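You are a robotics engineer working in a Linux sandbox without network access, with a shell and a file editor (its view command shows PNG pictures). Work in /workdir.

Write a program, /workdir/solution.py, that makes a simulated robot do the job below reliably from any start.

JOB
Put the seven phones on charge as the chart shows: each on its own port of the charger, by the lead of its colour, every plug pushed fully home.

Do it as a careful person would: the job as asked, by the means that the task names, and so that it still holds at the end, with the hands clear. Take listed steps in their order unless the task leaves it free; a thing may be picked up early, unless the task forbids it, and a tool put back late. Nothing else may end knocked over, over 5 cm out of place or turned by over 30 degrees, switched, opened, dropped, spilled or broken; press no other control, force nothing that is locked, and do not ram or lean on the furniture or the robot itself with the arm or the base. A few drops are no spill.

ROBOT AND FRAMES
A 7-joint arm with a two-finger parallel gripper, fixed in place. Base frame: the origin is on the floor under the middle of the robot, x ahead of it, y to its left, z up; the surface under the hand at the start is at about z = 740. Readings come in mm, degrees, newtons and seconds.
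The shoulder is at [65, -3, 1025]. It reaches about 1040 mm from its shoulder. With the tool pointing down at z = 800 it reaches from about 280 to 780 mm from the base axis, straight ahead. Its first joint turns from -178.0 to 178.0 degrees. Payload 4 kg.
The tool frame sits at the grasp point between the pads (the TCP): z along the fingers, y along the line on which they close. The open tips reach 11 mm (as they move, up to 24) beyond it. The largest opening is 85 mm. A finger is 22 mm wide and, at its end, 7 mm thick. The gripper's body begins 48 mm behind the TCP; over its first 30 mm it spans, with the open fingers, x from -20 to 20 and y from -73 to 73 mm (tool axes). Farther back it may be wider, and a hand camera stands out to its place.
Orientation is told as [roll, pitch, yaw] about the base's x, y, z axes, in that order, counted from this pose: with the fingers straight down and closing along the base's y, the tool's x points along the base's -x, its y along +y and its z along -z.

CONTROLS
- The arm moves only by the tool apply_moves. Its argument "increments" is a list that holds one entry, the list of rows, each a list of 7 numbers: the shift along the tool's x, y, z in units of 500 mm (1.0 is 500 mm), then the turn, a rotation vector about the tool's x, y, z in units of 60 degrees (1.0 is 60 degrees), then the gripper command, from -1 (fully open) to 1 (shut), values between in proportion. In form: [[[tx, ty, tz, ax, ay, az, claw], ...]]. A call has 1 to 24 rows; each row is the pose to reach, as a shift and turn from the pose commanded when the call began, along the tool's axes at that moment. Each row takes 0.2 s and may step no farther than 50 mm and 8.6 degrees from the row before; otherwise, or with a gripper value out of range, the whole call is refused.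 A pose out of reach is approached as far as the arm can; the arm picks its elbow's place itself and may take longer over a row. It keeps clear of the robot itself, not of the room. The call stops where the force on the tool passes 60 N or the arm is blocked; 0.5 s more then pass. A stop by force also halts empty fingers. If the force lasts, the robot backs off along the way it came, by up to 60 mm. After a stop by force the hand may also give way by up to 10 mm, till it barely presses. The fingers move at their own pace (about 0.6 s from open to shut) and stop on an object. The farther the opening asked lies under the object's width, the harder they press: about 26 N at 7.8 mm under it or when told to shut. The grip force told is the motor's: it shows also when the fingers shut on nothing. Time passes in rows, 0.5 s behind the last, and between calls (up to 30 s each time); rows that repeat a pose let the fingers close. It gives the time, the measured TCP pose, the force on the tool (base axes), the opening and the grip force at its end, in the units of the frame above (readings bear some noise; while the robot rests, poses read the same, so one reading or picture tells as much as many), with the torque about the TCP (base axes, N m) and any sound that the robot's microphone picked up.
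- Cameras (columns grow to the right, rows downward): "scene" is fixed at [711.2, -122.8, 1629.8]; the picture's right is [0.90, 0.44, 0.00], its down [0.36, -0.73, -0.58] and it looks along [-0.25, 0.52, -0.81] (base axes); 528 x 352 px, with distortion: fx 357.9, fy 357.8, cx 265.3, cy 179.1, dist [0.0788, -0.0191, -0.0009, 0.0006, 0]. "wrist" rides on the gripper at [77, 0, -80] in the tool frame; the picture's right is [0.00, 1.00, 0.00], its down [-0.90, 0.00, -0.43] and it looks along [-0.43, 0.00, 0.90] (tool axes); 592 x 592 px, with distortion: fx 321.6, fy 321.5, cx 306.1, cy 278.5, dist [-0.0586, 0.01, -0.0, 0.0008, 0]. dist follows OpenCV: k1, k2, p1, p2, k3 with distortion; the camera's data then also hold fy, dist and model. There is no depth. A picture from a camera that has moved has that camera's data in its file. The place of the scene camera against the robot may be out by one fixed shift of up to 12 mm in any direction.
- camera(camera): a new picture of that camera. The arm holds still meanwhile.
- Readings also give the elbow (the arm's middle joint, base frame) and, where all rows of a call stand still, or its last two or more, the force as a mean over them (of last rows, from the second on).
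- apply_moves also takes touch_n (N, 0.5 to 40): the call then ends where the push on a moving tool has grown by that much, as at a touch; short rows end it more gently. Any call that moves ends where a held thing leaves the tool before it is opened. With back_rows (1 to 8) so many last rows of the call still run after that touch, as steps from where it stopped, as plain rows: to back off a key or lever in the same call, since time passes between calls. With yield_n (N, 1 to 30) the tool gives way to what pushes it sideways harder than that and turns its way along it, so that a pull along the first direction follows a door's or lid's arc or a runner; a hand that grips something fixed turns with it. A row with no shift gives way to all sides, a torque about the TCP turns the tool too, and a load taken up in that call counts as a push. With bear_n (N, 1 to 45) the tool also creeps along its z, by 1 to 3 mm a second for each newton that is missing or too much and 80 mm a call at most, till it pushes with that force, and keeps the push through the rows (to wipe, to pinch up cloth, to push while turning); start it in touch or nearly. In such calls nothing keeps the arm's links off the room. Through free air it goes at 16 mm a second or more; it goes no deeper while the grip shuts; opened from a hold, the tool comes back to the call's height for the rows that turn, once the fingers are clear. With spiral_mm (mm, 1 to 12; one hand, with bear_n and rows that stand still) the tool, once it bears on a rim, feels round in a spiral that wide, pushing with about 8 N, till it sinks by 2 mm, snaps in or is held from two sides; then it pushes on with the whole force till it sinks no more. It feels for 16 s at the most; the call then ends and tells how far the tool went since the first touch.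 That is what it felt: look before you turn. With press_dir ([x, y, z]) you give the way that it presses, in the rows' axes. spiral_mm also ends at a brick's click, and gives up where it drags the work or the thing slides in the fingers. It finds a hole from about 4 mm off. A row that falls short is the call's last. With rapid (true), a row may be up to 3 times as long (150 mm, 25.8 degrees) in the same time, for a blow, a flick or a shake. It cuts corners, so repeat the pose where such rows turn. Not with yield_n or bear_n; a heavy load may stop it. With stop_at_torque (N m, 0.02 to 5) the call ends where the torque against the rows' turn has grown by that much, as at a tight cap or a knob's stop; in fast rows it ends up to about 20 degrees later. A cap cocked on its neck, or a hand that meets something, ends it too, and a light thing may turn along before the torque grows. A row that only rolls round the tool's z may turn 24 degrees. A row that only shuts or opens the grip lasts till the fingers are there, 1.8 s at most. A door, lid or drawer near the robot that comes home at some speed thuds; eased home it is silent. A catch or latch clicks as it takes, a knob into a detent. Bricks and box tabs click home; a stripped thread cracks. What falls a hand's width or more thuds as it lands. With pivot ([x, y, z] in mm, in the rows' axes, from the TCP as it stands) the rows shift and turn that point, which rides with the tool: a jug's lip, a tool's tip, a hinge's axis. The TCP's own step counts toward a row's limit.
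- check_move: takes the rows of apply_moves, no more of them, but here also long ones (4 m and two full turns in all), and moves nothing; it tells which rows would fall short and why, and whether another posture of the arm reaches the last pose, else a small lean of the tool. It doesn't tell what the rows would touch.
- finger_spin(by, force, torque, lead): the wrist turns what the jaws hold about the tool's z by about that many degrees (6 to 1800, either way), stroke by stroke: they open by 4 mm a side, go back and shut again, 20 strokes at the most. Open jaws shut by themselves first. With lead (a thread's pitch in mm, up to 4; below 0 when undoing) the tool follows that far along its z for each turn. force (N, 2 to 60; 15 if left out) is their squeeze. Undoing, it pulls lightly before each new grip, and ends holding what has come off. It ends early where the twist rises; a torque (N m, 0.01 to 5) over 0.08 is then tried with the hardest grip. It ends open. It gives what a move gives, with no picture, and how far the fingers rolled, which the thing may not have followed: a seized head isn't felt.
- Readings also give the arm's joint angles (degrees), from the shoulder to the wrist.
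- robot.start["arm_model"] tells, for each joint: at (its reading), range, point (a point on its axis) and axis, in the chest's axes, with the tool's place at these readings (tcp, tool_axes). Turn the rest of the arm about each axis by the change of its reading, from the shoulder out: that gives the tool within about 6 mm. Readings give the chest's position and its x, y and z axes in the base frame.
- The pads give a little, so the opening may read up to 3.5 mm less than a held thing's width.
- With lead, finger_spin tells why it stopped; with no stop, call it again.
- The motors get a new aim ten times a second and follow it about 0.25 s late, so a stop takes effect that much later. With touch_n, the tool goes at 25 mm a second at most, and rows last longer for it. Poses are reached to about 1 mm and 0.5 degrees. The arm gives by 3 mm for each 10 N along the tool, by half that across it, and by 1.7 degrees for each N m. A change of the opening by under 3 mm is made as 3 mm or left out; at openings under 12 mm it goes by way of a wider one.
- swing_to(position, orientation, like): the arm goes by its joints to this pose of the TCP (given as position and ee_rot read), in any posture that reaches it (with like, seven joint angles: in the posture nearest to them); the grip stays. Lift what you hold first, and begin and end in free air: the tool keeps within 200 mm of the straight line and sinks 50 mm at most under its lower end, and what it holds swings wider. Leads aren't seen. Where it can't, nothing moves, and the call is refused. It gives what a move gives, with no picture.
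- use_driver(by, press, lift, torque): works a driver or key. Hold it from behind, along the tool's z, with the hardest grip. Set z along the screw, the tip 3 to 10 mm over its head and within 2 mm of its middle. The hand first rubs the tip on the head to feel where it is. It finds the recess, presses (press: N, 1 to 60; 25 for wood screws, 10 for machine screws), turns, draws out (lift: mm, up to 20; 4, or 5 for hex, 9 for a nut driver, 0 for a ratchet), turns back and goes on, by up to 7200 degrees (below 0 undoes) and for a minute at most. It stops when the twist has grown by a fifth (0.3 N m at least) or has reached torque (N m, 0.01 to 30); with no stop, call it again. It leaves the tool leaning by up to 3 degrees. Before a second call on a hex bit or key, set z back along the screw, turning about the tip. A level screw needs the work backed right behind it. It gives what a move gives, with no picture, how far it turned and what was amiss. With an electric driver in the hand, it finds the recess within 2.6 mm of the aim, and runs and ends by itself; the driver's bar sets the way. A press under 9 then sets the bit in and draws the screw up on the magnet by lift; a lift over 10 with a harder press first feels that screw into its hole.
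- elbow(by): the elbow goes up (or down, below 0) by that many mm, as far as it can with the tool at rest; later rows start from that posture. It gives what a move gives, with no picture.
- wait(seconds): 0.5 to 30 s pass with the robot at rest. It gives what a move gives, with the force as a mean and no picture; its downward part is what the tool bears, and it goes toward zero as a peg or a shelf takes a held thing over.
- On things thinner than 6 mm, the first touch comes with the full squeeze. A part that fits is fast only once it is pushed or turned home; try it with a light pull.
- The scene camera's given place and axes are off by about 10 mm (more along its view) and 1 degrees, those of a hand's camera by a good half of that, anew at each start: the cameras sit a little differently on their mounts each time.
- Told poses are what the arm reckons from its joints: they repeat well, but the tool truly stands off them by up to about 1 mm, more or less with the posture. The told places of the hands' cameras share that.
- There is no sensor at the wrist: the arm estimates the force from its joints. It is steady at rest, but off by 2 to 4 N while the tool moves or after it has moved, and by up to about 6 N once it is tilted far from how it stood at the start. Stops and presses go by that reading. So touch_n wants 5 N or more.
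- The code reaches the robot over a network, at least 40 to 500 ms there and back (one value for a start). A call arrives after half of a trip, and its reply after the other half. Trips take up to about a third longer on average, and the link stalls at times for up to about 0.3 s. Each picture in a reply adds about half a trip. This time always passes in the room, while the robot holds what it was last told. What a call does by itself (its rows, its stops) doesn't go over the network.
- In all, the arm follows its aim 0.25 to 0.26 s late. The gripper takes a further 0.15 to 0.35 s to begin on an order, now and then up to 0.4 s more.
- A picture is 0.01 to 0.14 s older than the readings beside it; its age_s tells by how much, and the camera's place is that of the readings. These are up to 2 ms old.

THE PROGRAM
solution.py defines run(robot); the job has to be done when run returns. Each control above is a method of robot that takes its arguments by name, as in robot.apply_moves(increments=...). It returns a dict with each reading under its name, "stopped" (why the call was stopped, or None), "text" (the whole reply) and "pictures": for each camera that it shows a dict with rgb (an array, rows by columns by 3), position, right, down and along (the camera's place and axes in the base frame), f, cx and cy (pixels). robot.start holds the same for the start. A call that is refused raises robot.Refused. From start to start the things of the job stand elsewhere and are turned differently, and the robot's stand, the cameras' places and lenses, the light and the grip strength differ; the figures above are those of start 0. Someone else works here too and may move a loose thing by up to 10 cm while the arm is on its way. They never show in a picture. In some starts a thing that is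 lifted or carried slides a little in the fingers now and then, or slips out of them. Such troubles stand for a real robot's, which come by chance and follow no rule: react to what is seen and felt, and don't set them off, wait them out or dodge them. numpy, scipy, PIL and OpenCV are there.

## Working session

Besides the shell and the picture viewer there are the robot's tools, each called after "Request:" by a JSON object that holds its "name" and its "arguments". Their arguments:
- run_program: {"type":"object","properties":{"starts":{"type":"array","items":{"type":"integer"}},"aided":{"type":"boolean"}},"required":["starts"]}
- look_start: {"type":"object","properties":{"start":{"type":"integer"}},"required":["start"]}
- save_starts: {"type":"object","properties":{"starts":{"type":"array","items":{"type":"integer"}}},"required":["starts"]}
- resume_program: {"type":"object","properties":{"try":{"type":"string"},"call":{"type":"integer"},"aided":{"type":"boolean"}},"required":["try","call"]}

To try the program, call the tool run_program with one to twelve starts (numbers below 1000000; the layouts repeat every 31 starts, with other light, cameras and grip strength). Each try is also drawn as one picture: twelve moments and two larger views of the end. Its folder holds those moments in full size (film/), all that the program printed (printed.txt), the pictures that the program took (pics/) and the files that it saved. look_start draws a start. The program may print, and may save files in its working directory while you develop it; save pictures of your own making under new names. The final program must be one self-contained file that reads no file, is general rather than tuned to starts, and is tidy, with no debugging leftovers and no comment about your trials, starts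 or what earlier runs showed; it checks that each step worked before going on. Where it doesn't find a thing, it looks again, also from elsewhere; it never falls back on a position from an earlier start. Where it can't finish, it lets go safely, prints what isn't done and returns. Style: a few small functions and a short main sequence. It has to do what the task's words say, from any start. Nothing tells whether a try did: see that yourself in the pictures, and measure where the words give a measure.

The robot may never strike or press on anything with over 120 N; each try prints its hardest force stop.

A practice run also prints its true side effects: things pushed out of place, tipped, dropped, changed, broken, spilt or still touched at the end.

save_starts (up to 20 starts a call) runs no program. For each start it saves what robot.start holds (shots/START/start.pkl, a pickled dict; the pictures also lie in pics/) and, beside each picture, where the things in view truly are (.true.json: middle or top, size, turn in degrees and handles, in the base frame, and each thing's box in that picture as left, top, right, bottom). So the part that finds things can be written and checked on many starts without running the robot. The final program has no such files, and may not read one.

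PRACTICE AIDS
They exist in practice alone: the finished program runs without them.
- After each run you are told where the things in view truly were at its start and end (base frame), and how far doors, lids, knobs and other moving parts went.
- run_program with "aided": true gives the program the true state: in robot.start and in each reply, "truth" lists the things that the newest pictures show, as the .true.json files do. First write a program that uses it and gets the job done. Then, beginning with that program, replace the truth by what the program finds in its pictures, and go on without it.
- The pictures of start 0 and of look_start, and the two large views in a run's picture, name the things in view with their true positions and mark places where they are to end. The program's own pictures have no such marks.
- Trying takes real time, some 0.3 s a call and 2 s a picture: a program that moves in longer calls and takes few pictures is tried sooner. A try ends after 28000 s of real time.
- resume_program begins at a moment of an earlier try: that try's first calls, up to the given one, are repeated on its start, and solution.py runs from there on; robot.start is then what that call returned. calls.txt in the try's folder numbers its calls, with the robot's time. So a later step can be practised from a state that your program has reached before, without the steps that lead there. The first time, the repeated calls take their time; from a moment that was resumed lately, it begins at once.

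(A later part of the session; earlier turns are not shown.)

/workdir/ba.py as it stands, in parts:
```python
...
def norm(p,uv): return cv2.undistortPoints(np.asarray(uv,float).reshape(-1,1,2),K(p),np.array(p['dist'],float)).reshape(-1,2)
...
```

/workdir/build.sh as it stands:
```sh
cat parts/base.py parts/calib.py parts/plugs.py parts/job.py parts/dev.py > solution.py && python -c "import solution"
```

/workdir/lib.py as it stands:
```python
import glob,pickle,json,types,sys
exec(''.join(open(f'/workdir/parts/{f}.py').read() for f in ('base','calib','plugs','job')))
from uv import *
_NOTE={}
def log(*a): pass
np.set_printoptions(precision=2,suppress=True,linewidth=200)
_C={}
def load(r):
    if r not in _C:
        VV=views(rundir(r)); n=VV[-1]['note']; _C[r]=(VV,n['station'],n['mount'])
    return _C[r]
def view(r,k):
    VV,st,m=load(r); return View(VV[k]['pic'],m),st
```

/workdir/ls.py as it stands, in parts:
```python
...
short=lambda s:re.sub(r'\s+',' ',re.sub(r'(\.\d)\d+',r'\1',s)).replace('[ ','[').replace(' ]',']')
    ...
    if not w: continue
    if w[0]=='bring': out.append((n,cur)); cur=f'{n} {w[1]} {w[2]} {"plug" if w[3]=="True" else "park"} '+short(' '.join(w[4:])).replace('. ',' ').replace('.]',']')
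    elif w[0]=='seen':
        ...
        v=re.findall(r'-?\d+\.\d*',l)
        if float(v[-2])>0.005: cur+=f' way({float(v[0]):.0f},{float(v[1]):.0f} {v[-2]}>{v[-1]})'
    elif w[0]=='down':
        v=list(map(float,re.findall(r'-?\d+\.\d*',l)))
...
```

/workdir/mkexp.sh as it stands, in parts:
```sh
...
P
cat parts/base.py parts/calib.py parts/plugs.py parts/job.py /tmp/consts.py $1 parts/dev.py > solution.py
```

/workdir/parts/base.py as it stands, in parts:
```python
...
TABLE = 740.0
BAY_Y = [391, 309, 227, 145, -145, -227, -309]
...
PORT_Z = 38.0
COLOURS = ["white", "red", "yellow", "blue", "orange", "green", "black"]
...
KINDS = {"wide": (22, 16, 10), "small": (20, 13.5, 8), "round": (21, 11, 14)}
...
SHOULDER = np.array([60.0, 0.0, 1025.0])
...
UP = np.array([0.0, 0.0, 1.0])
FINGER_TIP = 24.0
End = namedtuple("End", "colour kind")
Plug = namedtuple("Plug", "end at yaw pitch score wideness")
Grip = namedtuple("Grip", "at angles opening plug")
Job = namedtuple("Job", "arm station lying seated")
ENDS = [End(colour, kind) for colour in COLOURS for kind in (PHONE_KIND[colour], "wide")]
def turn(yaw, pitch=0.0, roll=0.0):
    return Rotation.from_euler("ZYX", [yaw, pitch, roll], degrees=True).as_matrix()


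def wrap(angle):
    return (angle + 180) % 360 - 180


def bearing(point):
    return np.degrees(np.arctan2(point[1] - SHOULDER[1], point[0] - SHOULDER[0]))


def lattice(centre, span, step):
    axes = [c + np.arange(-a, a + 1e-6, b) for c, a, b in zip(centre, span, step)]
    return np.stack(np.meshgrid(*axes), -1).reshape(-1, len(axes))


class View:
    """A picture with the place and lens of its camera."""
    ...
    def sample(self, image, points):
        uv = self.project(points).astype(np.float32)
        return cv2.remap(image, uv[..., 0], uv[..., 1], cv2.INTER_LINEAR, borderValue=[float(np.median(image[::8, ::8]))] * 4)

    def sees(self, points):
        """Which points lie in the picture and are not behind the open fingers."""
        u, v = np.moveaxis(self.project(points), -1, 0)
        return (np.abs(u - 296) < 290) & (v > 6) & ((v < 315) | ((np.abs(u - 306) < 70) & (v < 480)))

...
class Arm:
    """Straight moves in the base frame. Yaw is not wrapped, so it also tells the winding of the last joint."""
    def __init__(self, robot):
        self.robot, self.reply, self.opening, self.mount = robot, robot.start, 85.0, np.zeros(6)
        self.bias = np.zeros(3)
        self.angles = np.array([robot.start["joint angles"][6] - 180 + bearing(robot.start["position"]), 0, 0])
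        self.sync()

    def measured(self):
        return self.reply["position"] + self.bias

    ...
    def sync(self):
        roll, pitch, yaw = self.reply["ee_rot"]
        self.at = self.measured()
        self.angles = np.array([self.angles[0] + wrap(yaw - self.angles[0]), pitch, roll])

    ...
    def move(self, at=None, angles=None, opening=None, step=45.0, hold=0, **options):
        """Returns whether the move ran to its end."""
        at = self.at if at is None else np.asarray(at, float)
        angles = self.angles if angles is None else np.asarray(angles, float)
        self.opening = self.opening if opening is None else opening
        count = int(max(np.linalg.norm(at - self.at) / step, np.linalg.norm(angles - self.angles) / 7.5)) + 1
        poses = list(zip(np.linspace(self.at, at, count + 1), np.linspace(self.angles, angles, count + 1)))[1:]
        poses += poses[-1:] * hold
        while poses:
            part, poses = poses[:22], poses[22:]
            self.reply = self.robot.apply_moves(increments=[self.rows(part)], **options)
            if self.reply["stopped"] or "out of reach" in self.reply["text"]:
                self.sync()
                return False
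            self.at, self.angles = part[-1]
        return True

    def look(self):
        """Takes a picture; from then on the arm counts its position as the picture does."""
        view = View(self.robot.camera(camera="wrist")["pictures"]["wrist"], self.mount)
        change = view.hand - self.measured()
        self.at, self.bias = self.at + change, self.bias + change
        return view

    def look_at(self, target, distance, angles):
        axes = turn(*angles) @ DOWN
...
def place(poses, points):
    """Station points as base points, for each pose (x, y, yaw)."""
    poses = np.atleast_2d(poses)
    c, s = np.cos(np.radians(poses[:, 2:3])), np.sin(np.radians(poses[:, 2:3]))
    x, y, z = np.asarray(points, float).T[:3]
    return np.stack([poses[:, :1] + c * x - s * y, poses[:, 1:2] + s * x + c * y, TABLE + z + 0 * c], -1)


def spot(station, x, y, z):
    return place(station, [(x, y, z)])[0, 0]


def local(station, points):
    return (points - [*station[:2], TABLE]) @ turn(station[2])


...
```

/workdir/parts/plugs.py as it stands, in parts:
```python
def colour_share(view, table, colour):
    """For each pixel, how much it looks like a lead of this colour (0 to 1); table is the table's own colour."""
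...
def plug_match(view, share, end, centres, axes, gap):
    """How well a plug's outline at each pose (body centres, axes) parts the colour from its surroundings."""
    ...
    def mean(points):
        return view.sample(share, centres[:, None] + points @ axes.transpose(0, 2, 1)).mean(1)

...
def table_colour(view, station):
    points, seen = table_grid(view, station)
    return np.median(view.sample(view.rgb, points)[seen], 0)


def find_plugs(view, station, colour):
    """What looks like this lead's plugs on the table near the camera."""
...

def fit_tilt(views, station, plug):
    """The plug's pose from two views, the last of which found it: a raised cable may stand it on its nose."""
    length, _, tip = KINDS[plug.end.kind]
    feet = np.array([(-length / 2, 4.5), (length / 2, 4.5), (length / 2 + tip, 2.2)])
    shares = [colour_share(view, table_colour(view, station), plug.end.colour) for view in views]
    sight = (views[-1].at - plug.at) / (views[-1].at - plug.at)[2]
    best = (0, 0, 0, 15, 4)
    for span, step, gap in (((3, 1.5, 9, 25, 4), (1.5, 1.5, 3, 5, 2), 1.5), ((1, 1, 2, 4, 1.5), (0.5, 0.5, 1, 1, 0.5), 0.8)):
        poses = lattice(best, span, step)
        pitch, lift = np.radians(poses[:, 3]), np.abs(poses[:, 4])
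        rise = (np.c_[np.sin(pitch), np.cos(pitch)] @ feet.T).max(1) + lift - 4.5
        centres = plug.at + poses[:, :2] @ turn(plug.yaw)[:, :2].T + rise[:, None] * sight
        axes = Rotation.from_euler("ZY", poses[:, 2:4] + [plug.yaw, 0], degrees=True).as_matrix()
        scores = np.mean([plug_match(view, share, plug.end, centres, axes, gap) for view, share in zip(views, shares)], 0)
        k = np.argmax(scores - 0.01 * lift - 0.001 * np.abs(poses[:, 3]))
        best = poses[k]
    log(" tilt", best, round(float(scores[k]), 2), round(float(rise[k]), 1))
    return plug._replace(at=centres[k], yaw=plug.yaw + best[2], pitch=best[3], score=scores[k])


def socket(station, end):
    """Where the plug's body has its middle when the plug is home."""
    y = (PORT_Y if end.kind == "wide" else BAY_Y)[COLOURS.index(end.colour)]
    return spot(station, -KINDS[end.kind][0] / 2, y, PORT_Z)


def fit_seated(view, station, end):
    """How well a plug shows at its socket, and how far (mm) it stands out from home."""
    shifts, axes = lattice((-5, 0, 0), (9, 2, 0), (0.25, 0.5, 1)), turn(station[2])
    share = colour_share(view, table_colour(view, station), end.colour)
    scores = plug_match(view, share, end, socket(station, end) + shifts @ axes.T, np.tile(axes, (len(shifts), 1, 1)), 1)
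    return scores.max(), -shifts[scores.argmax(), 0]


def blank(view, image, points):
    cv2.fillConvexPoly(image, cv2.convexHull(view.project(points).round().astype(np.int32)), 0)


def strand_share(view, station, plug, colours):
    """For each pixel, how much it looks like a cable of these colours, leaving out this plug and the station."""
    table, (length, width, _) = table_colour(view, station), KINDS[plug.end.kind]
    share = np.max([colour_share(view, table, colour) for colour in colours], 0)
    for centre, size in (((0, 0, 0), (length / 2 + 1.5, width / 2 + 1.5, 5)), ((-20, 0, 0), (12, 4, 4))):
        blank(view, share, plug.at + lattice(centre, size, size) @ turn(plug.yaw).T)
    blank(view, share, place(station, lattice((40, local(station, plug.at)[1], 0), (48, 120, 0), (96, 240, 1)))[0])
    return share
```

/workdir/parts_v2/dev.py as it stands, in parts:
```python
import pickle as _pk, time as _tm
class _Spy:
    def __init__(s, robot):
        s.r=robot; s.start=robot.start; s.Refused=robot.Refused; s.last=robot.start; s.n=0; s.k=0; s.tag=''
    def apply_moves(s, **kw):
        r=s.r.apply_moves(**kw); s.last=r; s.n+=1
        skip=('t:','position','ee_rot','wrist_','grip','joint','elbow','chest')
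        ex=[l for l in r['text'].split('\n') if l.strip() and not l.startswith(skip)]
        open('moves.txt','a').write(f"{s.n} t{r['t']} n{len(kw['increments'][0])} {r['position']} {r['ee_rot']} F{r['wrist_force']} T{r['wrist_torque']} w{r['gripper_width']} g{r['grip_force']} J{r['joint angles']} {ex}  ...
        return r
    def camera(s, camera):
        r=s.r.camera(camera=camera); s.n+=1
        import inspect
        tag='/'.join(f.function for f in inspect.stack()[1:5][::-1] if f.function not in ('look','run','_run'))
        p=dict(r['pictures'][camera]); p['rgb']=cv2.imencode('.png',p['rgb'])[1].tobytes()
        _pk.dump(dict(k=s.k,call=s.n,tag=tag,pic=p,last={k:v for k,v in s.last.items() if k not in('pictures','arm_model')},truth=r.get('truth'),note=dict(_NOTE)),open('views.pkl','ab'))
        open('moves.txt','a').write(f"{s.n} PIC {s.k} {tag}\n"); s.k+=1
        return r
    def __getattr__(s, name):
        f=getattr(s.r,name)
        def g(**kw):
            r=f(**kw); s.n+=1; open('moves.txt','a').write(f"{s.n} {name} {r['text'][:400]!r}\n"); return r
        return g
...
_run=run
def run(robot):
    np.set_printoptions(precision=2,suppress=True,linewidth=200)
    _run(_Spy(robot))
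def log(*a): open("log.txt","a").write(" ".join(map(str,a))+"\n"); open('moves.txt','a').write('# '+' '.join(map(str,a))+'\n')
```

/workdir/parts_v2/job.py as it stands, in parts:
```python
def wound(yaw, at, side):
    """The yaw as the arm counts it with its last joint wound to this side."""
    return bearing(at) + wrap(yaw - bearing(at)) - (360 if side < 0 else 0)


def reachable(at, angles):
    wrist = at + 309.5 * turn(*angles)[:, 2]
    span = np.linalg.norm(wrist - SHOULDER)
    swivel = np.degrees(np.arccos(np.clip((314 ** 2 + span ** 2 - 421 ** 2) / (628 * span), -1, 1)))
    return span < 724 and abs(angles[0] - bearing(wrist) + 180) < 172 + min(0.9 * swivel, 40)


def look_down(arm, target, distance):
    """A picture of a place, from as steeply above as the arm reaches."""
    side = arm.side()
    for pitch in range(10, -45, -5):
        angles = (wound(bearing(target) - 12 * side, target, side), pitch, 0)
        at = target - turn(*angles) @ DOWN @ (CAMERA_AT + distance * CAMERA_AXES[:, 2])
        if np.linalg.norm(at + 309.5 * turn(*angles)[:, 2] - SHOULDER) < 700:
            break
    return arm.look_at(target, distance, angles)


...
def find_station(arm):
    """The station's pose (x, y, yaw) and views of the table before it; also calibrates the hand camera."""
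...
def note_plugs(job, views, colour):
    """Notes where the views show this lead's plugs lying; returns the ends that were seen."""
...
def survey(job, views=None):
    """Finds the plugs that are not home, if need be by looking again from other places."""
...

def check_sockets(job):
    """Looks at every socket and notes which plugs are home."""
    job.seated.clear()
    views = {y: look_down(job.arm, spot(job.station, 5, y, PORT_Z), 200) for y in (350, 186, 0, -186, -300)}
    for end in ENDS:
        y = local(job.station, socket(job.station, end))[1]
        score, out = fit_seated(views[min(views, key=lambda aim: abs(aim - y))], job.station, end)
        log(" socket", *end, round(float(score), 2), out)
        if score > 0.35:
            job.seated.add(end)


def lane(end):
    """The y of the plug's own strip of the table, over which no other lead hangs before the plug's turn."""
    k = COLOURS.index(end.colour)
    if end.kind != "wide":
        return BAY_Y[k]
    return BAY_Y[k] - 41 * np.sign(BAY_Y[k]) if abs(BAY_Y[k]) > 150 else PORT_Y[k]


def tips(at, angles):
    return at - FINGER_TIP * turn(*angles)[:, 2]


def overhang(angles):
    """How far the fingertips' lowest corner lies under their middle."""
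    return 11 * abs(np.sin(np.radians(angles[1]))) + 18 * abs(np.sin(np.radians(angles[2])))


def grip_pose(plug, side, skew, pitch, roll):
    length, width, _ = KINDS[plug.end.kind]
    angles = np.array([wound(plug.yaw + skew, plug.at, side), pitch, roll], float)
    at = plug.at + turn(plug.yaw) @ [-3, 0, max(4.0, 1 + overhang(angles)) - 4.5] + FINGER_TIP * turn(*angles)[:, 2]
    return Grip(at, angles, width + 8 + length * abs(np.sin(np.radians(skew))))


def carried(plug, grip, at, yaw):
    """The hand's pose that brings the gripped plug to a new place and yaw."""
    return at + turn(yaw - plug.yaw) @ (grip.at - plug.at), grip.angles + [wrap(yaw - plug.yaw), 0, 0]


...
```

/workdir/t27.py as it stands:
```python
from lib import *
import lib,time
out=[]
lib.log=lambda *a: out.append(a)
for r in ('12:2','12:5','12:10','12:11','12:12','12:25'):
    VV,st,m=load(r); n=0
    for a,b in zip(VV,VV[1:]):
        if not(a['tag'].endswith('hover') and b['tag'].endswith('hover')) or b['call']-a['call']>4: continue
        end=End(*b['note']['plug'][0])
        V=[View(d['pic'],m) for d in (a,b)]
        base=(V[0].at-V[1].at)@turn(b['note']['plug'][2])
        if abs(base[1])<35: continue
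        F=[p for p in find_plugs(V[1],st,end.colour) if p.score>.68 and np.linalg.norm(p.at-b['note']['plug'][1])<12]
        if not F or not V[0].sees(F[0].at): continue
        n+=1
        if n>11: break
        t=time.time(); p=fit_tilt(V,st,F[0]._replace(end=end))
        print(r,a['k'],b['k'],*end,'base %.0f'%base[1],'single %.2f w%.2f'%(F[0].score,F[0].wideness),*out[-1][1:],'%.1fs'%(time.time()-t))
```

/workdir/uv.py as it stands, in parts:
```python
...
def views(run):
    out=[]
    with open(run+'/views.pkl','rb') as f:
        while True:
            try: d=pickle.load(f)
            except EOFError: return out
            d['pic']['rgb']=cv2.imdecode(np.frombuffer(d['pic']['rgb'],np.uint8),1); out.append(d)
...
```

```bash
cd /workdir; python - <<'E'
s=open('parts/plugs.py').read()
a=s.index('def fit_tilt'); b=s.index('def socket(')
s=s[:a]+'''def cable_height(views, shares, plug, behind):
    """How much higher than a flat plug's middle its cable runs so far behind that middle, seen from two places."""
    axes, sight = turn(plug.yaw), (views[-1].at - plug.at) / (views[-1].at - plug.at)[2]
    tries = lattice((0, 13), (5, 17), (0.25, 0.5))
    middles = plug.at - behind * axes[:, 0] + tries[:, :1] * axes[:, 1] + tries[:, 1:] * (UP + sight) / 2 * [1, 1, 1]
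    marks = lattice((0, 0, 0), (3, 2.7, 0), (1.5, 1.8, 1))
    scores = sum(view.sample(share, middles[:, None] + marks @ axes.T) for view, share in zip(views, shares))
    scores = scores @ np.where(np.abs(marks[:, 1]) < 2, 1, -1) / len(marks)
    k = np.argmax(scores - 0.003 * np.abs(tries).sum(1))
    log(" cable", tries[k], round(float(scores[k]), 2))
    return tries[k, 1]


def fit_tilt(views, station, plug):
    """The plug's pose from two views, the last of which found it: a raised cable may stand it on its nose."""
    shares = [colour_share(view, table_colour(view, station), plug.end.colour) for view in views]
    sight = (views[-1].at - plug.at) / (views[-1].at - plug.at)[2]
    cable, best = cable_height(views, shares, plug, 27), (0, 0, 0, 5)
    for span, step, gap in (((4, 2, 9, 7), (1, 1, 3, 1), 1.5), ((1, 1, 3, 1), (0.5, 0.25, 1, 0.5), 0.8)):
        poses = lattice(best, span, step)
        angles = np.c_[plug.yaw + poses[:, 2], np.degrees(np.arctan2(cable - poses[:, 3], 27))]
        centres = plug.at + poses[:, :2] @ turn(plug.yaw)[:, :2].T + poses[:, 3:] * sight
        axes = Rotation.from_euler("ZY", angles, degrees=True).as_matrix()
        scores = np.mean([plug_match(view, share, plug.end, centres, axes, gap) for view, share in zip(views, shares)], 0)
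        k = scores.argmax()
        best = poses[k]
    log(" tilt", best, round(float(angles[k, 1])), round(float(scores[k]), 2))
    return plug._replace(at=centres[k], yaw=angles[k, 0], pitch=angles[k, 1], score=scores[k])


'''+s[b:]
s=s.replace("tries[:, 1:] * (UP + sight) / 2 * [1, 1, 1]","tries[:, 1:] * (UP + (sight @ axes[:, 1]) * axes[:, 1] + 0.15 * (sight @ axes[:, 0]) * axes[:, 0])")
open('parts/plugs.py','w').write(s)
E
sed -i 's/\*out\[-1\]\[1:\]/*out[-2][1:],*out[-1][1:]/' t27.py; python t27.py
```

```text
12:2 12 13 yellow round base -40 single 1.16 w-0.44 [-0.5  1.5] 0.94 [0. 0. 0. 2.] -1 1.06 0.2s
12:2 17 18 blue small base 44 single 1.16 w-0.39 [-0.25  2.  ] 0.93 [0. 0. 1. 2.] 0 1.07 0.2s
12:2 94 95 red wide base 58 single 1.02 w0.27 [0. 1.] 0.97 [0.   0.25 1.   2.5 ] -3 1.05 0.2s
12:2 97 98 red wide base 44 single 1.10 w0.35 [0.  4.5] 0.98 [0.   0.25 1.   4.  ] 1 1.03 0.2s
12:2 99 100 red wide base 46 single 1.11 w0.37 [0.25 6.5 ] 0.96 [0.   0.25 1.   5.  ] 3 1.02 0.2s
12:2 102 103 red wide base 36 single 0.74 w0.09 [-1.5 15. ] 0.68 [ 2.5 -1.  -8.   7.5] 16 0.78 0.2s
12:5 14 15 red wide base -88 single 1.25 w0.43 [0.5 0.5] 0.96 [ 0.5  0.  -1.   1. ] -1 1.17 0.2s
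12:5 18 19 yellow wide base -80 single 1.17 w0.40 [0.25 0.5 ] 0.87 [0.5 0.  0.  1.5] -2 1.08 0.2s
12:5 22 23 blue wide base -77 single 1.16 w0.42 [0.25 1.  ] 0.96 [ 0.   -0.25  0.    2.  ] -2 1.1 0.2s
12:5 25 26 blue wide base -61 single 1.16 w0.38 [0.25 0.5 ] 0.97 [0.  0.  0.  1.5] -2 1.09 0.2s
12:5 56 57 green wide base -41 single 1.24 w0.43 [0.  3.5] 0.97 [ 0.  0. -1.  3.] 1 1.16 0.2s
12:10 11 12 red small base 58 single 1.27 w-0.43 [0.5 0. ] 0.99 [ 0.   0.  -1.   1.5] -3 1.23 0.2s
12:10 14 15 red wide base -58 single 1.26 w0.43 [0.25 0.5 ] 0.99 [0. 0. 0. 2.] -3 1.22 0.2s
12:10 18 19 yellow wide base -62 single 1.13 w0.34 [0.5 0. ] 0.9 [ 0.   -0.25 -1.    1.5 ] -3 1.09 0.2s
12:10 22 23 orange wide base -40 single 1.14 w0.32 [-0.25  1.  ] 0.98 [0. 0. 0. 3.] -4 1.16 0.2s
12:10 67 68 black wide base 49 single 1.10 w0.33 [ 0.25 -0.5 ] 0.99 [ 0.    0.25 -1.    1.  ] -3 1.07 0.2s
12:11 11 12 white wide base -95 single 1.14 w0.31 [0.5 3. ] 0.98 [ 0.   -0.25  0.    2.5 ] 1 1.06 0.2s
12:11 15 16 yellow wide base -63 single 1.13 w0.35 [0.5 1.5] 0.89 [ 0.   0.  -1.   2.5] -2 1.09 0.2s
12:11 26 27 green wide base 72 single 1.24 w0.40 [-0.5  1.5] 0.97 [-0.5  0.   1.   2.5] -2 1.13 0.2s
12:11 28 29 orange small base 77 single 0.99 w-0.21 [0.5 3.5] 0.94 [-0.5  0.   1.   4.5] -2 0.91 0.2s
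12:11 35 36 red small base -50 single 1.27 w-0.46 [0.  0.5] 0.99 [ 0.  0. -1.  1.] -1 1.15 0.2s
12:12 51 52 orange wide base 45 single 1.17 w0.35 [ 0. -1.] 0.96 [-0.5   0.25  0.    1.  ] -4 1.12 0.2s
12:12 103 104 black wide base -53 single 1.18 w0.32 [-0.5  3.5] 0.98 [0.  0.  0.  1.5] 4 1.01 0.2s
12:12 106 107 black wide base -56 single 1.13 w0.27 [0. 9.] 0.98 [ 0.  0. -3.  2.] 15 1.02 0.2s
12:12 109 110 black wide base -58 single 1.10 w0.19 [ 0. 11.] 0.97 [ 0.5  0.  -2.   2.5] 17 1.02 0.2s
12:12 112 113 black wide base -58 single 1.07 w0.15 [-0.25 13.5 ] 0.95 [ 0.5  0.  -2.   3.5] 20 0.99 0.2s
12:12 115 116 black wide base -63 single 1.04 w0.08 [-0.75 15.5 ] 0.96 [1.5 0.  0.  4. ] 23 0.94 0.2s
12:12 118 119 black wide base -63 single 0.99 w0.13 [-0.75 16.  ] 0.95 [ 2.  0. -3.  4.] 24 0.91 0.2s
12:12 181 182 black wide base -56 single 1.04 w0.09 [-0.75 15.  ] 0.97 [ 1.5  0.  -2.   4. ] 22 0.95 0.2s
12:12 185 186 black wide base -53 single 1.05 w0.11 [-1.  14.5] 0.97 [1.   0.25 1.   4.  ] 21 0.96 0.2s
12:12 308 309 black wide base -48 single 1.02 w0.08 [-0.75 17.  ] 0.98 [ 2.   0.  -2.   4.5] 25 0.96 0.2s
12:12 314 315 black wide base -56 single 0.89 w0.11 [-0.5 17.5] 0.96 [ 3.    0.25 -4.    3.5 ] 27 0.83 0.2s
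12:25 12 13 red wide base -61 single 1.26 w0.44 [-0.25  0.5 ] 0.98 [ 0.   -0.25  0.    1.5 ] -2 1.17 0.2s
12:25 18 19 blue small base -89 single 1.19 w-0.40 [-0.25  2.  ] 0.94 [ 0.   0.  -1.   1.5] 1 1.04 0.2s
12:25 59 60 yellow wide base 42 single 0.86 w0.18 [ 0.75 -1.  ] 0.87 [-1.5   0.75  2.    4.5 ] -12 0.87 0.2s
12:25 123 124 yellow wide base 53 single 1.07 w0.33 [0.75 3.5 ] 0.91 [0.   0.25 1.   3.  ] 1 0.99 0.2s
12:25 131 132 red wide base -140 single 1.24 w0.43 [0.25 0.  ] 0.92 [0.   0.25 0.   0.5 ] -1 1.16 0.2s
```

```bash
cd /workdir; python - <<'E'
s=open('parts/plugs.py').read()
a=s.index('def cable_height'); b=s.index('def socket(')
s=s[:a]+'''def cable_rise(views, shares, plug, behind):
    """How much higher than on a flat plug the cable runs so far behind the plug's middle."""
    axes, tries = turn(plug.yaw), lattice((0, 13), (5, 17), (0.25, 0.5))
    sight = (views[0].at - plug.at) @ axes / (views[0].at - plug.at)[2]
    middles = plug.at + (tries @ [[0, 1, 0], sight * [0.15, 1, 1]] - [behind, 0, 0]) @ axes.T
    marks = lattice((0, 0, 0), (3, 2.7, 0), (1.5, 1.8, 1))
    seen = sum(view.sample(share, middles[:, None] + marks @ axes.T) for view, share in zip(views, shares))
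    scores = seen @ np.where(np.abs(marks[:, 1]) < 2, 1, -1) / len(marks)
    return tries[np.argmax(scores - 0.003 * np.abs(tries).sum(1)), 1]


def fit_tilt(views, station, plug):
    """The plug's pose from the view that found it and one from aside: a raised cable may stand it on its nose."""
    shares = [colour_share(view, table_colour(view, station), plug.end.colour) for view in views]
    sight = (views[0].at - plug.at) / (views[0].at - plug.at)[2]
    cable, best = cable_rise(views, shares, plug, 27), (0, 0, 0, 5)
    for span, step, gap in (((4, 2, 9, 7), (1, 1, 3, 1), 1.5), ((1, 1, 3, 1), (0.5, 0.25, 1, 0.5), 0.8)):
        poses = lattice(best, span, step)
        angles = np.c_[plug.yaw + poses[:, 2], np.degrees(np.arctan2(cable - poses[:, 3], 27))]
        centres = plug.at + poses[:, :2] @ turn(plug.yaw)[:, :2].T + poses[:, 3:] * sight
        axes = Rotation.from_euler("ZY", angles, degrees=True).as_matrix()
        scores = np.mean([plug_match(view, share, plug.end, centres, axes, gap) for view, share in zip(views, shares)], 0)
        k = scores.argmax()
        best = poses[k]
    (yaw, pitch), (length, _, tip) = angles[k], KINDS[plug.end.kind]
    log(" tilt", best, round(float(pitch)), round(float(scores[k]), 2))
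    if scores[k] < 0.7 or (-7 < pitch < 4 and best[3] < 3.5):
        return plug
    feet = np.array([(-length / 2, 0, -4.5), (length / 2, 0, -4.5), (length / 2 + tip, 0, -2.2)])
    rise = max(-(feet @ turn(0, pitch)[2]).min() - 4.5, best[3] - 1.8)
    return plug._replace(at=centres[k] + (rise - best[3]) * sight, yaw=yaw, pitch=pitch)


'''+s[b:]
a=s.index('def strand_share')
s=s[:a]+'''def cables_at(views, station, plug, points):
    """How much each point looks like cable in all the views, leaving out this plug and the station."""
    length, width, _ = KINDS[plug.end.kind]
    hidden = place(station, lattice((40, local(station, plug.at)[1], 0), (48, 120, 0), (96, 240, 1)))[0]
    shares = []
    for view in views:
        table = table_colour(view, station)
        images = {colour: colour_share(view, table, colour) for colour in COLOURS}
        for centre, size in (((0, 0, 0), (length / 2 + 1.5, width / 2 + 1.5, 5)), ((-24, 0, 0), (16, 4, 4))):
            blank(view, images[plug.end.colour], plug.at + lattice(centre, size, size) @ turn(plug.yaw, plug.pitch).T)
        blank(view, images["black"], hidden)
        shares.append([np.where(view.sees(points), view.sample(image, points), 1) for image in images.values()])
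    return np.min(shares, 0).max(0)
'''
open('parts/plugs.py','w').write(s)

s=open('parts/base.py').read()
s=s.replace('''        self.bias = np.zeros(3)
''','''        self.bias, self.snaps = np.zeros(3), 0
''')
s=s.replace('''            if self.reply["stopped"] or''','''            self.snaps += "snap" in self.reply["text"]
            if self.reply["stopped"] or''')
s=s.replace('''        self.at, self.bias = self.at + change, self.bias + change
''','''        self.at, self.bias = self.at + change, self.bias + change
        if np.linalg.norm(self.at - view.hand) > 3:
            self.sync()
''')
open('parts/base.py','w').write(s)

s=open('parts/job.py').read()
s=s.replace('''def look_down(arm, target, distance):''','''def look_down(arm, target, distance, swing=12):''').replace("bearing(target) - 12 * side","bearing(target) - swing * side")
a=s.index('def check_sockets')
s=s[:a]+'''def check_sockets(job):
    """Looks at every socket and notes which plugs are in; returns how far each of them stands out."""
    arm, station = job.arm, job.station
    views = {y: look_down(arm, spot(station, 5, y, PORT_Z), 200) for y in (350, 186, -186, -300)}
    views[0] = look_down(arm, spot(station, -15, -50 * arm.side(), PORT_Z), 200, swing=90)
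    fits = {}
    for end in ENDS:
        y = local(station, socket(station, end))[1]
        fits[end] = fit_seated(views[min(views, key=lambda aim: abs(aim - y))], station, end)
        log(" socket", *end, round(float(fits[end][0]), 2), fits[end][1])
    job.seated.clear()
    job.seated.update(end for end in ENDS if fits[end][0] > 0.45)
    return {end: fits[end][1] for end in job.seated}


def lane(end):
    """The y of the plug's own strip of the table, over which no other lead hangs before the plug's turn."""
    y = BAY_Y[COLOURS.index(end.colour)]
    return y - 41 * np.sign(y) * (end.kind == "wide")


def tips(at, angles):
    return at - FINGER_TIP * turn(*angles)[:, 2]


def overhang(angles):
    """How far the fingertips' lowest corner lies under their middle."""
    return 11 * abs(np.sin(np.radians(angles[1]))) + 18 * abs(np.sin(np.radians(angles[2])))


def grip_pose(plug, side, skew, pitch, roll):
    length, width, _ = KINDS[plug.end.kind]
    angles = np.array([wound(plug.yaw + skew, plug.at, side), plug.pitch + pitch, roll], float)
    at = plug.at + turn(plug.yaw, plug.pitch) @ [-4, 0, -0.5]
    at[2] = max(at[2], TABLE + 1 + overhang(angles))
    return Grip(at + FINGER_TIP * turn(*angles)[:, 2], angles, width + 8 + length * abs(np.sin(np.radians(skew))), plug)


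def carried(grip, at, yaw):
    """The hand's pose that brings the gripped plug level to a new place and yaw."""
    plug = grip.plug
    reach = (grip.at - plug.at) @ turn(plug.yaw, plug.pitch)
    return at + turn(yaw) @ reach, grip.angles + [wrap(yaw - plug.yaw), -plug.pitch, 0]


def hand_clear(station, at, angles, opening):
    """Whether the hand keeps off the charger, the racks and the phones."""
    parts = [(11, 7, -24), (8, 13, -17), (14, 20, 14), (14, 31, 28), (20, 13, 20), (20, 60, 48)]
    points = np.array([(a * x, b * (y + opening / 2), z) for x, y, z in parts for a in (-1, 1) for b in (-1, 1)])
    x, y, z = local(station, at + points @ turn(*angles).T).T
    top = np.where(x > -2.5, np.where(np.abs(y) < 102, 71, 50), 32)
    return not np.any((x > -8) & (np.abs(y - 41) < 400) & (z < top))


def plan_grip(job, plug, target, ways):
    """The first of these ways (skew, pitch, roll) to grip the plug with which it can be taken to the target."""
    for way, side in itertools.product(ways, (job.arm.side(), -job.arm.side())):
        grip = grip_pose(plug, side, *way)
        if (reachable(grip.at + 40 * UP, grip.angles) and reachable(*carried(grip, target, job.station[2]))
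                and hand_clear(job.station, *grip[:3])):
            return grip
    return None


def plugging_grip(job, plug):
    ways = [(0, pitch, 0) for pitch in ([0] if plug.end.kind == "wide" else [0, -10, -15, -20, -25, -30])]
    return plan_grip(job, plug, socket(job.station, plug.end) + turn(job.station[2]) @ [12, 0, 10], ways)


def moving_grip(job, plug, rest):
    ways = itertools.product((0, 15, -15, 30, -30, 180), (0, -10, -20, -25, -30, -35), (0, 8, -8))
    ways = sorted(ways, key=lambda way: min(abs(way[0]), 40) + abs(way[1]) + 3 * abs(way[2]))
    return plan_grip(job, plug._replace(pitch=0), rest + 40 * UP, ways)


def resting_place(job, end, nearest):
    """A free place in the plug's lane, at this x or farther out, from which it can be plugged in."""
    for x in range(nearest, -230, -10):
        at = spot(job.station, x, lane(end), 4.5)
        free = all(np.linalg.norm(at - plug.at) > 35 for plug in job.lying.values() if plug.end != end)
        if free and plugging_grip(job, Plug(end, spot(job.station, x + 20, lane(end), 4.5), job.station[2], 0, 1, 0)):
            break
    return at


def settle(arm, at, within, **options):
    """Moves, then takes up what the hand stayed short."""
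    arm.move(at, **options)
    for _ in range(2):
        miss = at - arm.measured()
        if within < np.abs(miss).max() < 3:
            arm.move(arm.at + 0.6 * miss)


def hover(arm, at, angles, opening=85):
    """Goes above a pose; the last joint is wound round in the open."""
    over = at + 70 * UP
    while not reachable(over, angles) and np.linalg.norm(over - at) < 150:
        over = over - 10 * turn(bearing(over))[:, 0]
    if abs(angles[0] - arm.angles[0]) > 100:
        middle = (over + arm.at) / 2
        middle = middle + turn(bearing(middle))[:, 0] * min(0, 520 - np.linalg.norm((middle - SHOULDER)[:2]))
        middle[2] = TABLE + 190
        arm.move(middle, (arm.angles[0], 0, 0))
        arm.move(middle, (angles[0], 0, 0))
    arm.move(over, angles, opening=opening, hold=1)


def look_from_aside(arm, grip):
    across = turn(grip.plug.yaw)[:, 1]
    hover(arm, grip.at - 70 * np.copysign(1, across @ (grip.at - SHOULDER)) * across, grip.angles)
    return arm.look()


def way_in(job, views, grip):
    """The shift from the grip at which the shut fingers can come down without meeting a hanging cable."""
    axes, grid = turn(grip.angles[0]), lattice((0, 0, 21.5), (44, 38, 12.5), (1, 1, 5)).reshape(77, 89 * 6, 3)
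    cables = cables_at(views, job.station, grip.plug, tips(*grip[:2]) + grid @ axes.T).reshape(77, 89, 6).max(2)
    cables = cv2.blur(cables.astype(np.float32), (27, 19))
    shifts = [(x, y, 0) for x in range(-30, 31, 5) for y in range(-28, 29, 4)
              if hand_clear(job.station, grip.at + axes @ (x, y, 0), grip.angles, 0)]
    best = min(shifts, key=lambda shift: max(cables[38 + shift[1], 44 + shift[0]], 0.025) + 0.001 * np.linalg.norm(shift))
    log(" way", np.array(best, float), round(float(cables[38, 44]), 3), round(float(cables[38 + best[1], 44 + best[0]]), 3))
    return axes @ best


def holds(arm):
    return arm.reply["gripper_width"] > 8


def let_go(arm, opening):
    arm.move(opening=opening, hold=2)
    arm.move([*arm.at[:2], TABLE + 105], step=12)


def come_down(job, grip, over):
    """Lowers the open fingers round the plug; if a neighbour is in the way, they come down further along and plough in."""
    arm = job.arm
    for along in (0, -38, 32, -58):
        shift = along * turn(grip.angles[0])[:, 0]
        if hand_clear(job.station, grip.at + shift, grip.angles, grip.opening):
            arm.move(over + shift, opening=grip.opening, step=6)
            arm.move(grip.at + shift, step=4, touch_n=8)
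            log(" lower", along, arm.measured() - grip.at - shift)
            if (arm.measured() - grip.at)[2] < 2:
                settle(arm, grip.at, 0.8, step=4, touch_n=8)
                break
            arm.move(over + shift)
    log(" down", arm.measured() - grip.at, arm.reply["wrist_force"])
    return np.linalg.norm(arm.measured() - grip.at) < 3


def pick(job, grip, aside):
    """Comes down shut beside any cable over the plug, brushes it away and takes the plug. Returns the grip or None."""
    arm, plug = job.arm, grip.plug
    over = grip.at + UP * (plug.at[2] + 7 + overhang(grip.angles - [0, plug.pitch, 0]) - tips(*grip[:2])[2])
    hover(arm, grip.at + aside, grip.angles, opening=0)
    arm.move(over + aside + 35 * UP, step=20)
    arm.move(over + aside, step=7, touch_n=10)
    if aside.any():
        arm.move(over, step=5, touch_n=10)
    if come_down(job, grip, over):
        arm.move(opening=0, hold=3)
        log(" shut", arm.measured() - grip.at, arm.reply["gripper_width"], arm.reply["grip_force"])
        if -1.2 < arm.reply["gripper_width"] - KINDS[plug.end.kind][1] < 1.6:
            return grip._replace(at=arm.measured())
    let_go(arm, grip.opening)
    return None


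def set_down(job, grip, rest):
    """Lays the held plug at its resting place. Returns whether it was still held there."""
    arm = job.arm
    at, angles = carried(grip, rest, job.station[2])
    if holds(arm) and arm.move(at + 55 * UP, angles, step=20):
        arm.move(at + 0.5 * UP, step=6, touch_n=8)
    held = holds(arm)
    log(" set down", held, arm.measured() - at)
    at = np.array([*tips(arm.at, arm.angles)[:2], rest[2]])
    job.lying[grip.plug.end] = grip.plug._replace(at=at, yaw=job.station[2], pitch=0)
    let_go(arm, grip.opening)
    return held


def push(arm, way, distance):
    """Pushes firmly, then takes the load off the plug."""
    arm.move(arm.at + way * distance, step=2, touch_n=25)
    log(" pushed", (arm.measured() - _NOTE["home"]) @ turn(_NOTE["station"][2]), arm.reply["wrist_force"] @ turn(_NOTE["station"][2]), arm.reply["gripper_width"], "snap" * ("snap" in arm.reply["text"]), (arm.reply["stopped"] or "")[:60])
    arm.move(arm.at + way * ((arm.measured() - arm.at) @ way + 1), step=5)


def insert(job, grip):
    """Takes the held plug to its socket and pushes it home. Returns whether it snapped in."""
    arm, axes, (_, width, tip) = job.arm, turn(job.station[2]), KINDS[grip.plug.end.kind]
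    home, angles = carried(grip, socket(job.station, grip.plug.end), job.station[2])
    before = home + axes @ [-tip - 14, 0, 1]
    if not (arm.move(before + 21 * UP, angles, step=20) and holds(arm)):
        return False
    arm.move(before, step=5, touch_n=8)
    _NOTE.update(grip=tuple(grip[:3]), plug=(tuple(grip.plug.end), *grip.plug[1:]), home=home)
    arm.look()
    snaps = arm.snaps
    for y, z in ((0, 0.5), (0, 2), (0, -1), (1.3, 0.5), (-1.3, 0.5)):
        settle(arm, home + axes @ [-tip - 2, y, z], 0.6, step=3, touch_n=8)
        log(" lined", (arm.measured() - home) @ axes - [0, y, z - 0.5])
        if not holds(arm):
            return False
        push(arm, axes[:, 0], tip + 16)
        if arm.snaps > snaps:
            let_go(arm, width + 5)
            return True
        arm.move(home + axes @ [-tip - 5, y, z], step=3)
    arm.move(before, step=3)
    arm.move(before + 21 * UP, step=10)
    return False


def press_home(job, end, out):
    """Takes a plug that stands out of its socket and pushes it in."""
    way = turn(job.station[2])[:, 0]
    grip = plugging_grip(job, Plug(end, socket(job.station, end) - out * way, job.station[2], 0, 1, 0))
    log("bring", *end, "press", grip and grip.angles)
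    grip = grip and pick(job, grip._replace(opening=grip.opening - 3), np.zeros(3))
    if grip:
        _NOTE.update(home=grip.at + out * way)
        push(job.arm, way, out + 14)
        let_go(job.arm, grip.opening)


def bring(job, end, to_socket):
    """Takes a plug to its socket, or else to its lane; looks at it afresh before each try."""
    arm, places = job.arm, itertools.cycle((-120, -170, -80))
    rest = resting_place(job, end, next(places))
    for _ in range(10):
        plug = job.lying.get(end)
        grip = plug and (to_socket and plugging_grip(job, plug) or moving_grip(job, plug, rest))
        log("bring", *end, to_socket, grip and grip.angles)
        if not grip:
            return
        _NOTE.update(plug=(tuple(plug.end), *plug[1:]), grip=tuple(grip[:3]))
        hover(arm, *grip[:2])
        views = [arm.look()]
        if end not in note_plugs(job, views, end.colour):
            survey(job)
            continue
        plug = job.lying[end]
        if not to_socket and abs(local(job.station, plug.at)[1] - lane(end)) < 16 and plugging_grip(job, plug):
            return
        if np.linalg.norm(plug.at - grip.plug.at) > 15 or abs(wrap(plug.yaw - grip.plug.yaw)) > 20:
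            continue
        views.append(look_from_aside(arm, grip))
        plug = fit_tilt(views, job.station, plug)
        straight = to_socket and plugging_grip(job, plug)
        grip = straight or moving_grip(job, plug, rest)
        grip = grip and pick(job, grip, way_in(job, views, grip))
        if not grip:
            continue
        arm.move(arm.at + 55 * UP, step=15)
        if straight and holds(arm) and insert(job, grip):
            job.seated.add(end)
            del job.lying[end]
            return
        if set_down(job, grip, rest) and not to_socket:
            return
        rest = resting_place(job, end, next(places))


def spread_out(job):
    """Plugs in the phones and lays the other plugs in their lanes, in an order in which no lead crosses a lying plug."""
    def rank(end):
        leftward = local(job.station, job.lying[end].at)[1] < lane(end)
        return (0, -lane(end)) if leftward else (1, lane(end))

    for end in sorted(job.lying, key=rank):
        bring(job, end, end.kind != "wide")


def plug_in(job):
    """Plugs in what still lies on the table, from the middle outward."""
    for end in sorted(job.lying, key=lambda end: (lane(end) < 0, abs(lane(end)))):
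        bring(job, end, True)


def not_home(job):
    outs = check_sockets(job)
    return {end: outs.get(end) for end in ENDS if outs.get(end, np.inf) > 2.2}


def run(robot):
    arm = Arm(robot)
    station, views = find_station(arm)
    if station is None:
        print("Not done: the charger was not found.")
        return
    job = Job(arm, station, {}, set())
    _NOTE.update(station=station, mount=arm.mount)
    survey(job, views)
    spread_out(job)
    plug_in(job)
    left = not_home(job)
    for _ in range(3):
        if left:
            for end in job.seated & set(left):
                press_home(job, end, left[end])
            survey(job)
            plug_in(job)
            left = not_home(job)
    for end in left:
        print(f"Not done: the {end.kind} {end.colour} plug is not home.")
'''
open('parts/job.py','w').write(s)

s=open('parts/dev.py').read()
s=s.replace("        r=s.r.apply_moves(**kw); s.last=r; s.n+=1\n","        if s.n>LIMIT: raise _Stop()\n        r=s.r.apply_moves(**kw); s.last=r; s.n+=1\n")
s=s.replace("class _Spy:","LIMIT=900\nclass _Stop(Exception): pass\nclass _Spy:")
s=s.replace("    _run(_Spy(robot))","    try: _run(_Spy(robot))\n    except _Stop: print('call limit')")
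open('parts/dev.py','w').write(s)

s=open('ls.py').read()
s=s.replace('''{"plug" if w[3]=="True" else "park"}''','''{dict(press="PRESS").get(w[3],"plug" if w[3]=="True" else "park")}''')
s=s.replace("if float(v[-2])>0.005:","if float(v[0]) or float(v[1]) or float(v[-2])>0.03:")
s=s.replace("    elif w[0]=='down':","""    elif w[0]=='tilt':
        v=list(map(float,re.findall(r'-?\\d+\\.?\\d*',l)))
        if not(-7<v[4]<4 and v[3]<3.5 and v[5]>.8): cur+=f' tilt({v[4]:.0f} z{v[3]} {v[5]})'
    elif w[0]=='lower':
        v=list(map(float,re.findall(r'-?\\d+\\.?\\d*',l)))
        if v[0] or v[3]>=2: cur+=f' low({v[0]:.0f}:{v[3]:.1f})'
    elif w[0]=='down':""")
open('ls.py','w').write(s)
E
sh build.sh; python - <<'E'
import sys; sys.path.insert(0,'/workdir')
from lib import *
import lib,time
lib.log=print
for r,a,b,end in (('12:12',110,109,End('black','wide')),('12:10',41,40,End('blue','wide')),('12:11',29,28,End('orange','small')),('12:5',15,14,End('red','wide')),('12:12',12,11,End('red','wide'))):
    VV,st,m=load(r); V=[View(VV[k]['pic'],m) for k in (a,b)]
    arm=types.SimpleNamespace(side=lambda:1); job=Job(arm,st,{},set())
    p=max([p for p in find_plugs(V[0],st,end.colour) if np.linalg.norm(p.at-VV[a]['note']['plug'][1])<12],key=lambda p:p.score)._replace(end=end)
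    t=time.time(); p=fit_tilt(V,st,p); print(local(st,p.at),p.pitch)
    rest=resting_place(job,end,-120); g=plugging_grip(job,p); print('straight',g and g.angles, local(st,rest)); g=g or moving_grip(job,p,rest)
    way_in(job,V,g); print(carried(g,socket(st,end),st[2])[1],local(st,tips(*carried(g,socket(st,end),st[2]))),'%.1fs'%(time.time()-t))
    print([plugging_grip(job,Plug(e,socket(st,e)-3*turn(st[2])[:,0],st[2],0,1,0)) is not None for e in ENDS].count(True))
E
```

```text
 tilt [ 0.5  0.  -2.   2.5] 17 1.02
[ -42.99 -269.7     8.4 ] 17.47477425625567
straight None [-120.  -268.     4.5]
 way [5. 0. 0.] 0.03 0.025
[45.1  0.   0. ] [-15.  -81.   37.5] 0.7s
14
 tilt [-0.5  0.   1.   5.5] -19 0.93
[-54.24 -45.4    8.2 ] -19.384515679357836
straight [-21.   -19.38   0.  ] [-120.   104.     4.5]
 way [  0. -20.   0.] 0.695 0.0
[-0.  0.  0.] [-15.    0.   37.5] 0.7s
14
 tilt [-0.5  0.   1.   4.5] -2 0.91
[-200.24   66.72    7.2 ] -2.1210963966614536
straight [-188.     -2.12    0.  ] [-120.  -145.     4.5]
 way [0. 0. 0.] 0.029 0.029
[-315.    0.    0.] [ -14.  -145.    37.5] 0.7s
14
 tilt [ 0.5  0.  -1.   1. ] -1 1.17
[-111.18  203.53    4.5 ] 0.0
straight [-3.  0.  0.] [-120.   268.     4.5]
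 way [0. 0. 0.] 0.0 0.0
[44.9  0.   0. ] [-15.   54.   37.5] 0.7s
14
 tilt [ 0.   -0.25 -1.    0.5 ] -3 1.1
[-100.   227.     4.5] 0.0
straight [48.  0.  0.] [-120.   268.     4.5]
 way [0. 4. 0.] 0.164 0.021
[45.1  0.   0. ] [-15.   54.   37.5] 0.7s
14
```

```bash
cd /workdir; python - <<'E'
s=open('parts/job.py').read()
s=s.replace('''    over = grip.at + UP * (plug.at[2] + 7 + overhang(grip.angles - [0, plug.pitch, 0]) - tips(*grip[:2])[2])
''','''    over = grip.at + UP * (7.5 + overhang(grip.angles - [0, plug.pitch, 0]))
''')
open('parts/job.py','w').write(s)
E
sh build.sh; python -c "import solution"
```

```text
(no output)
```

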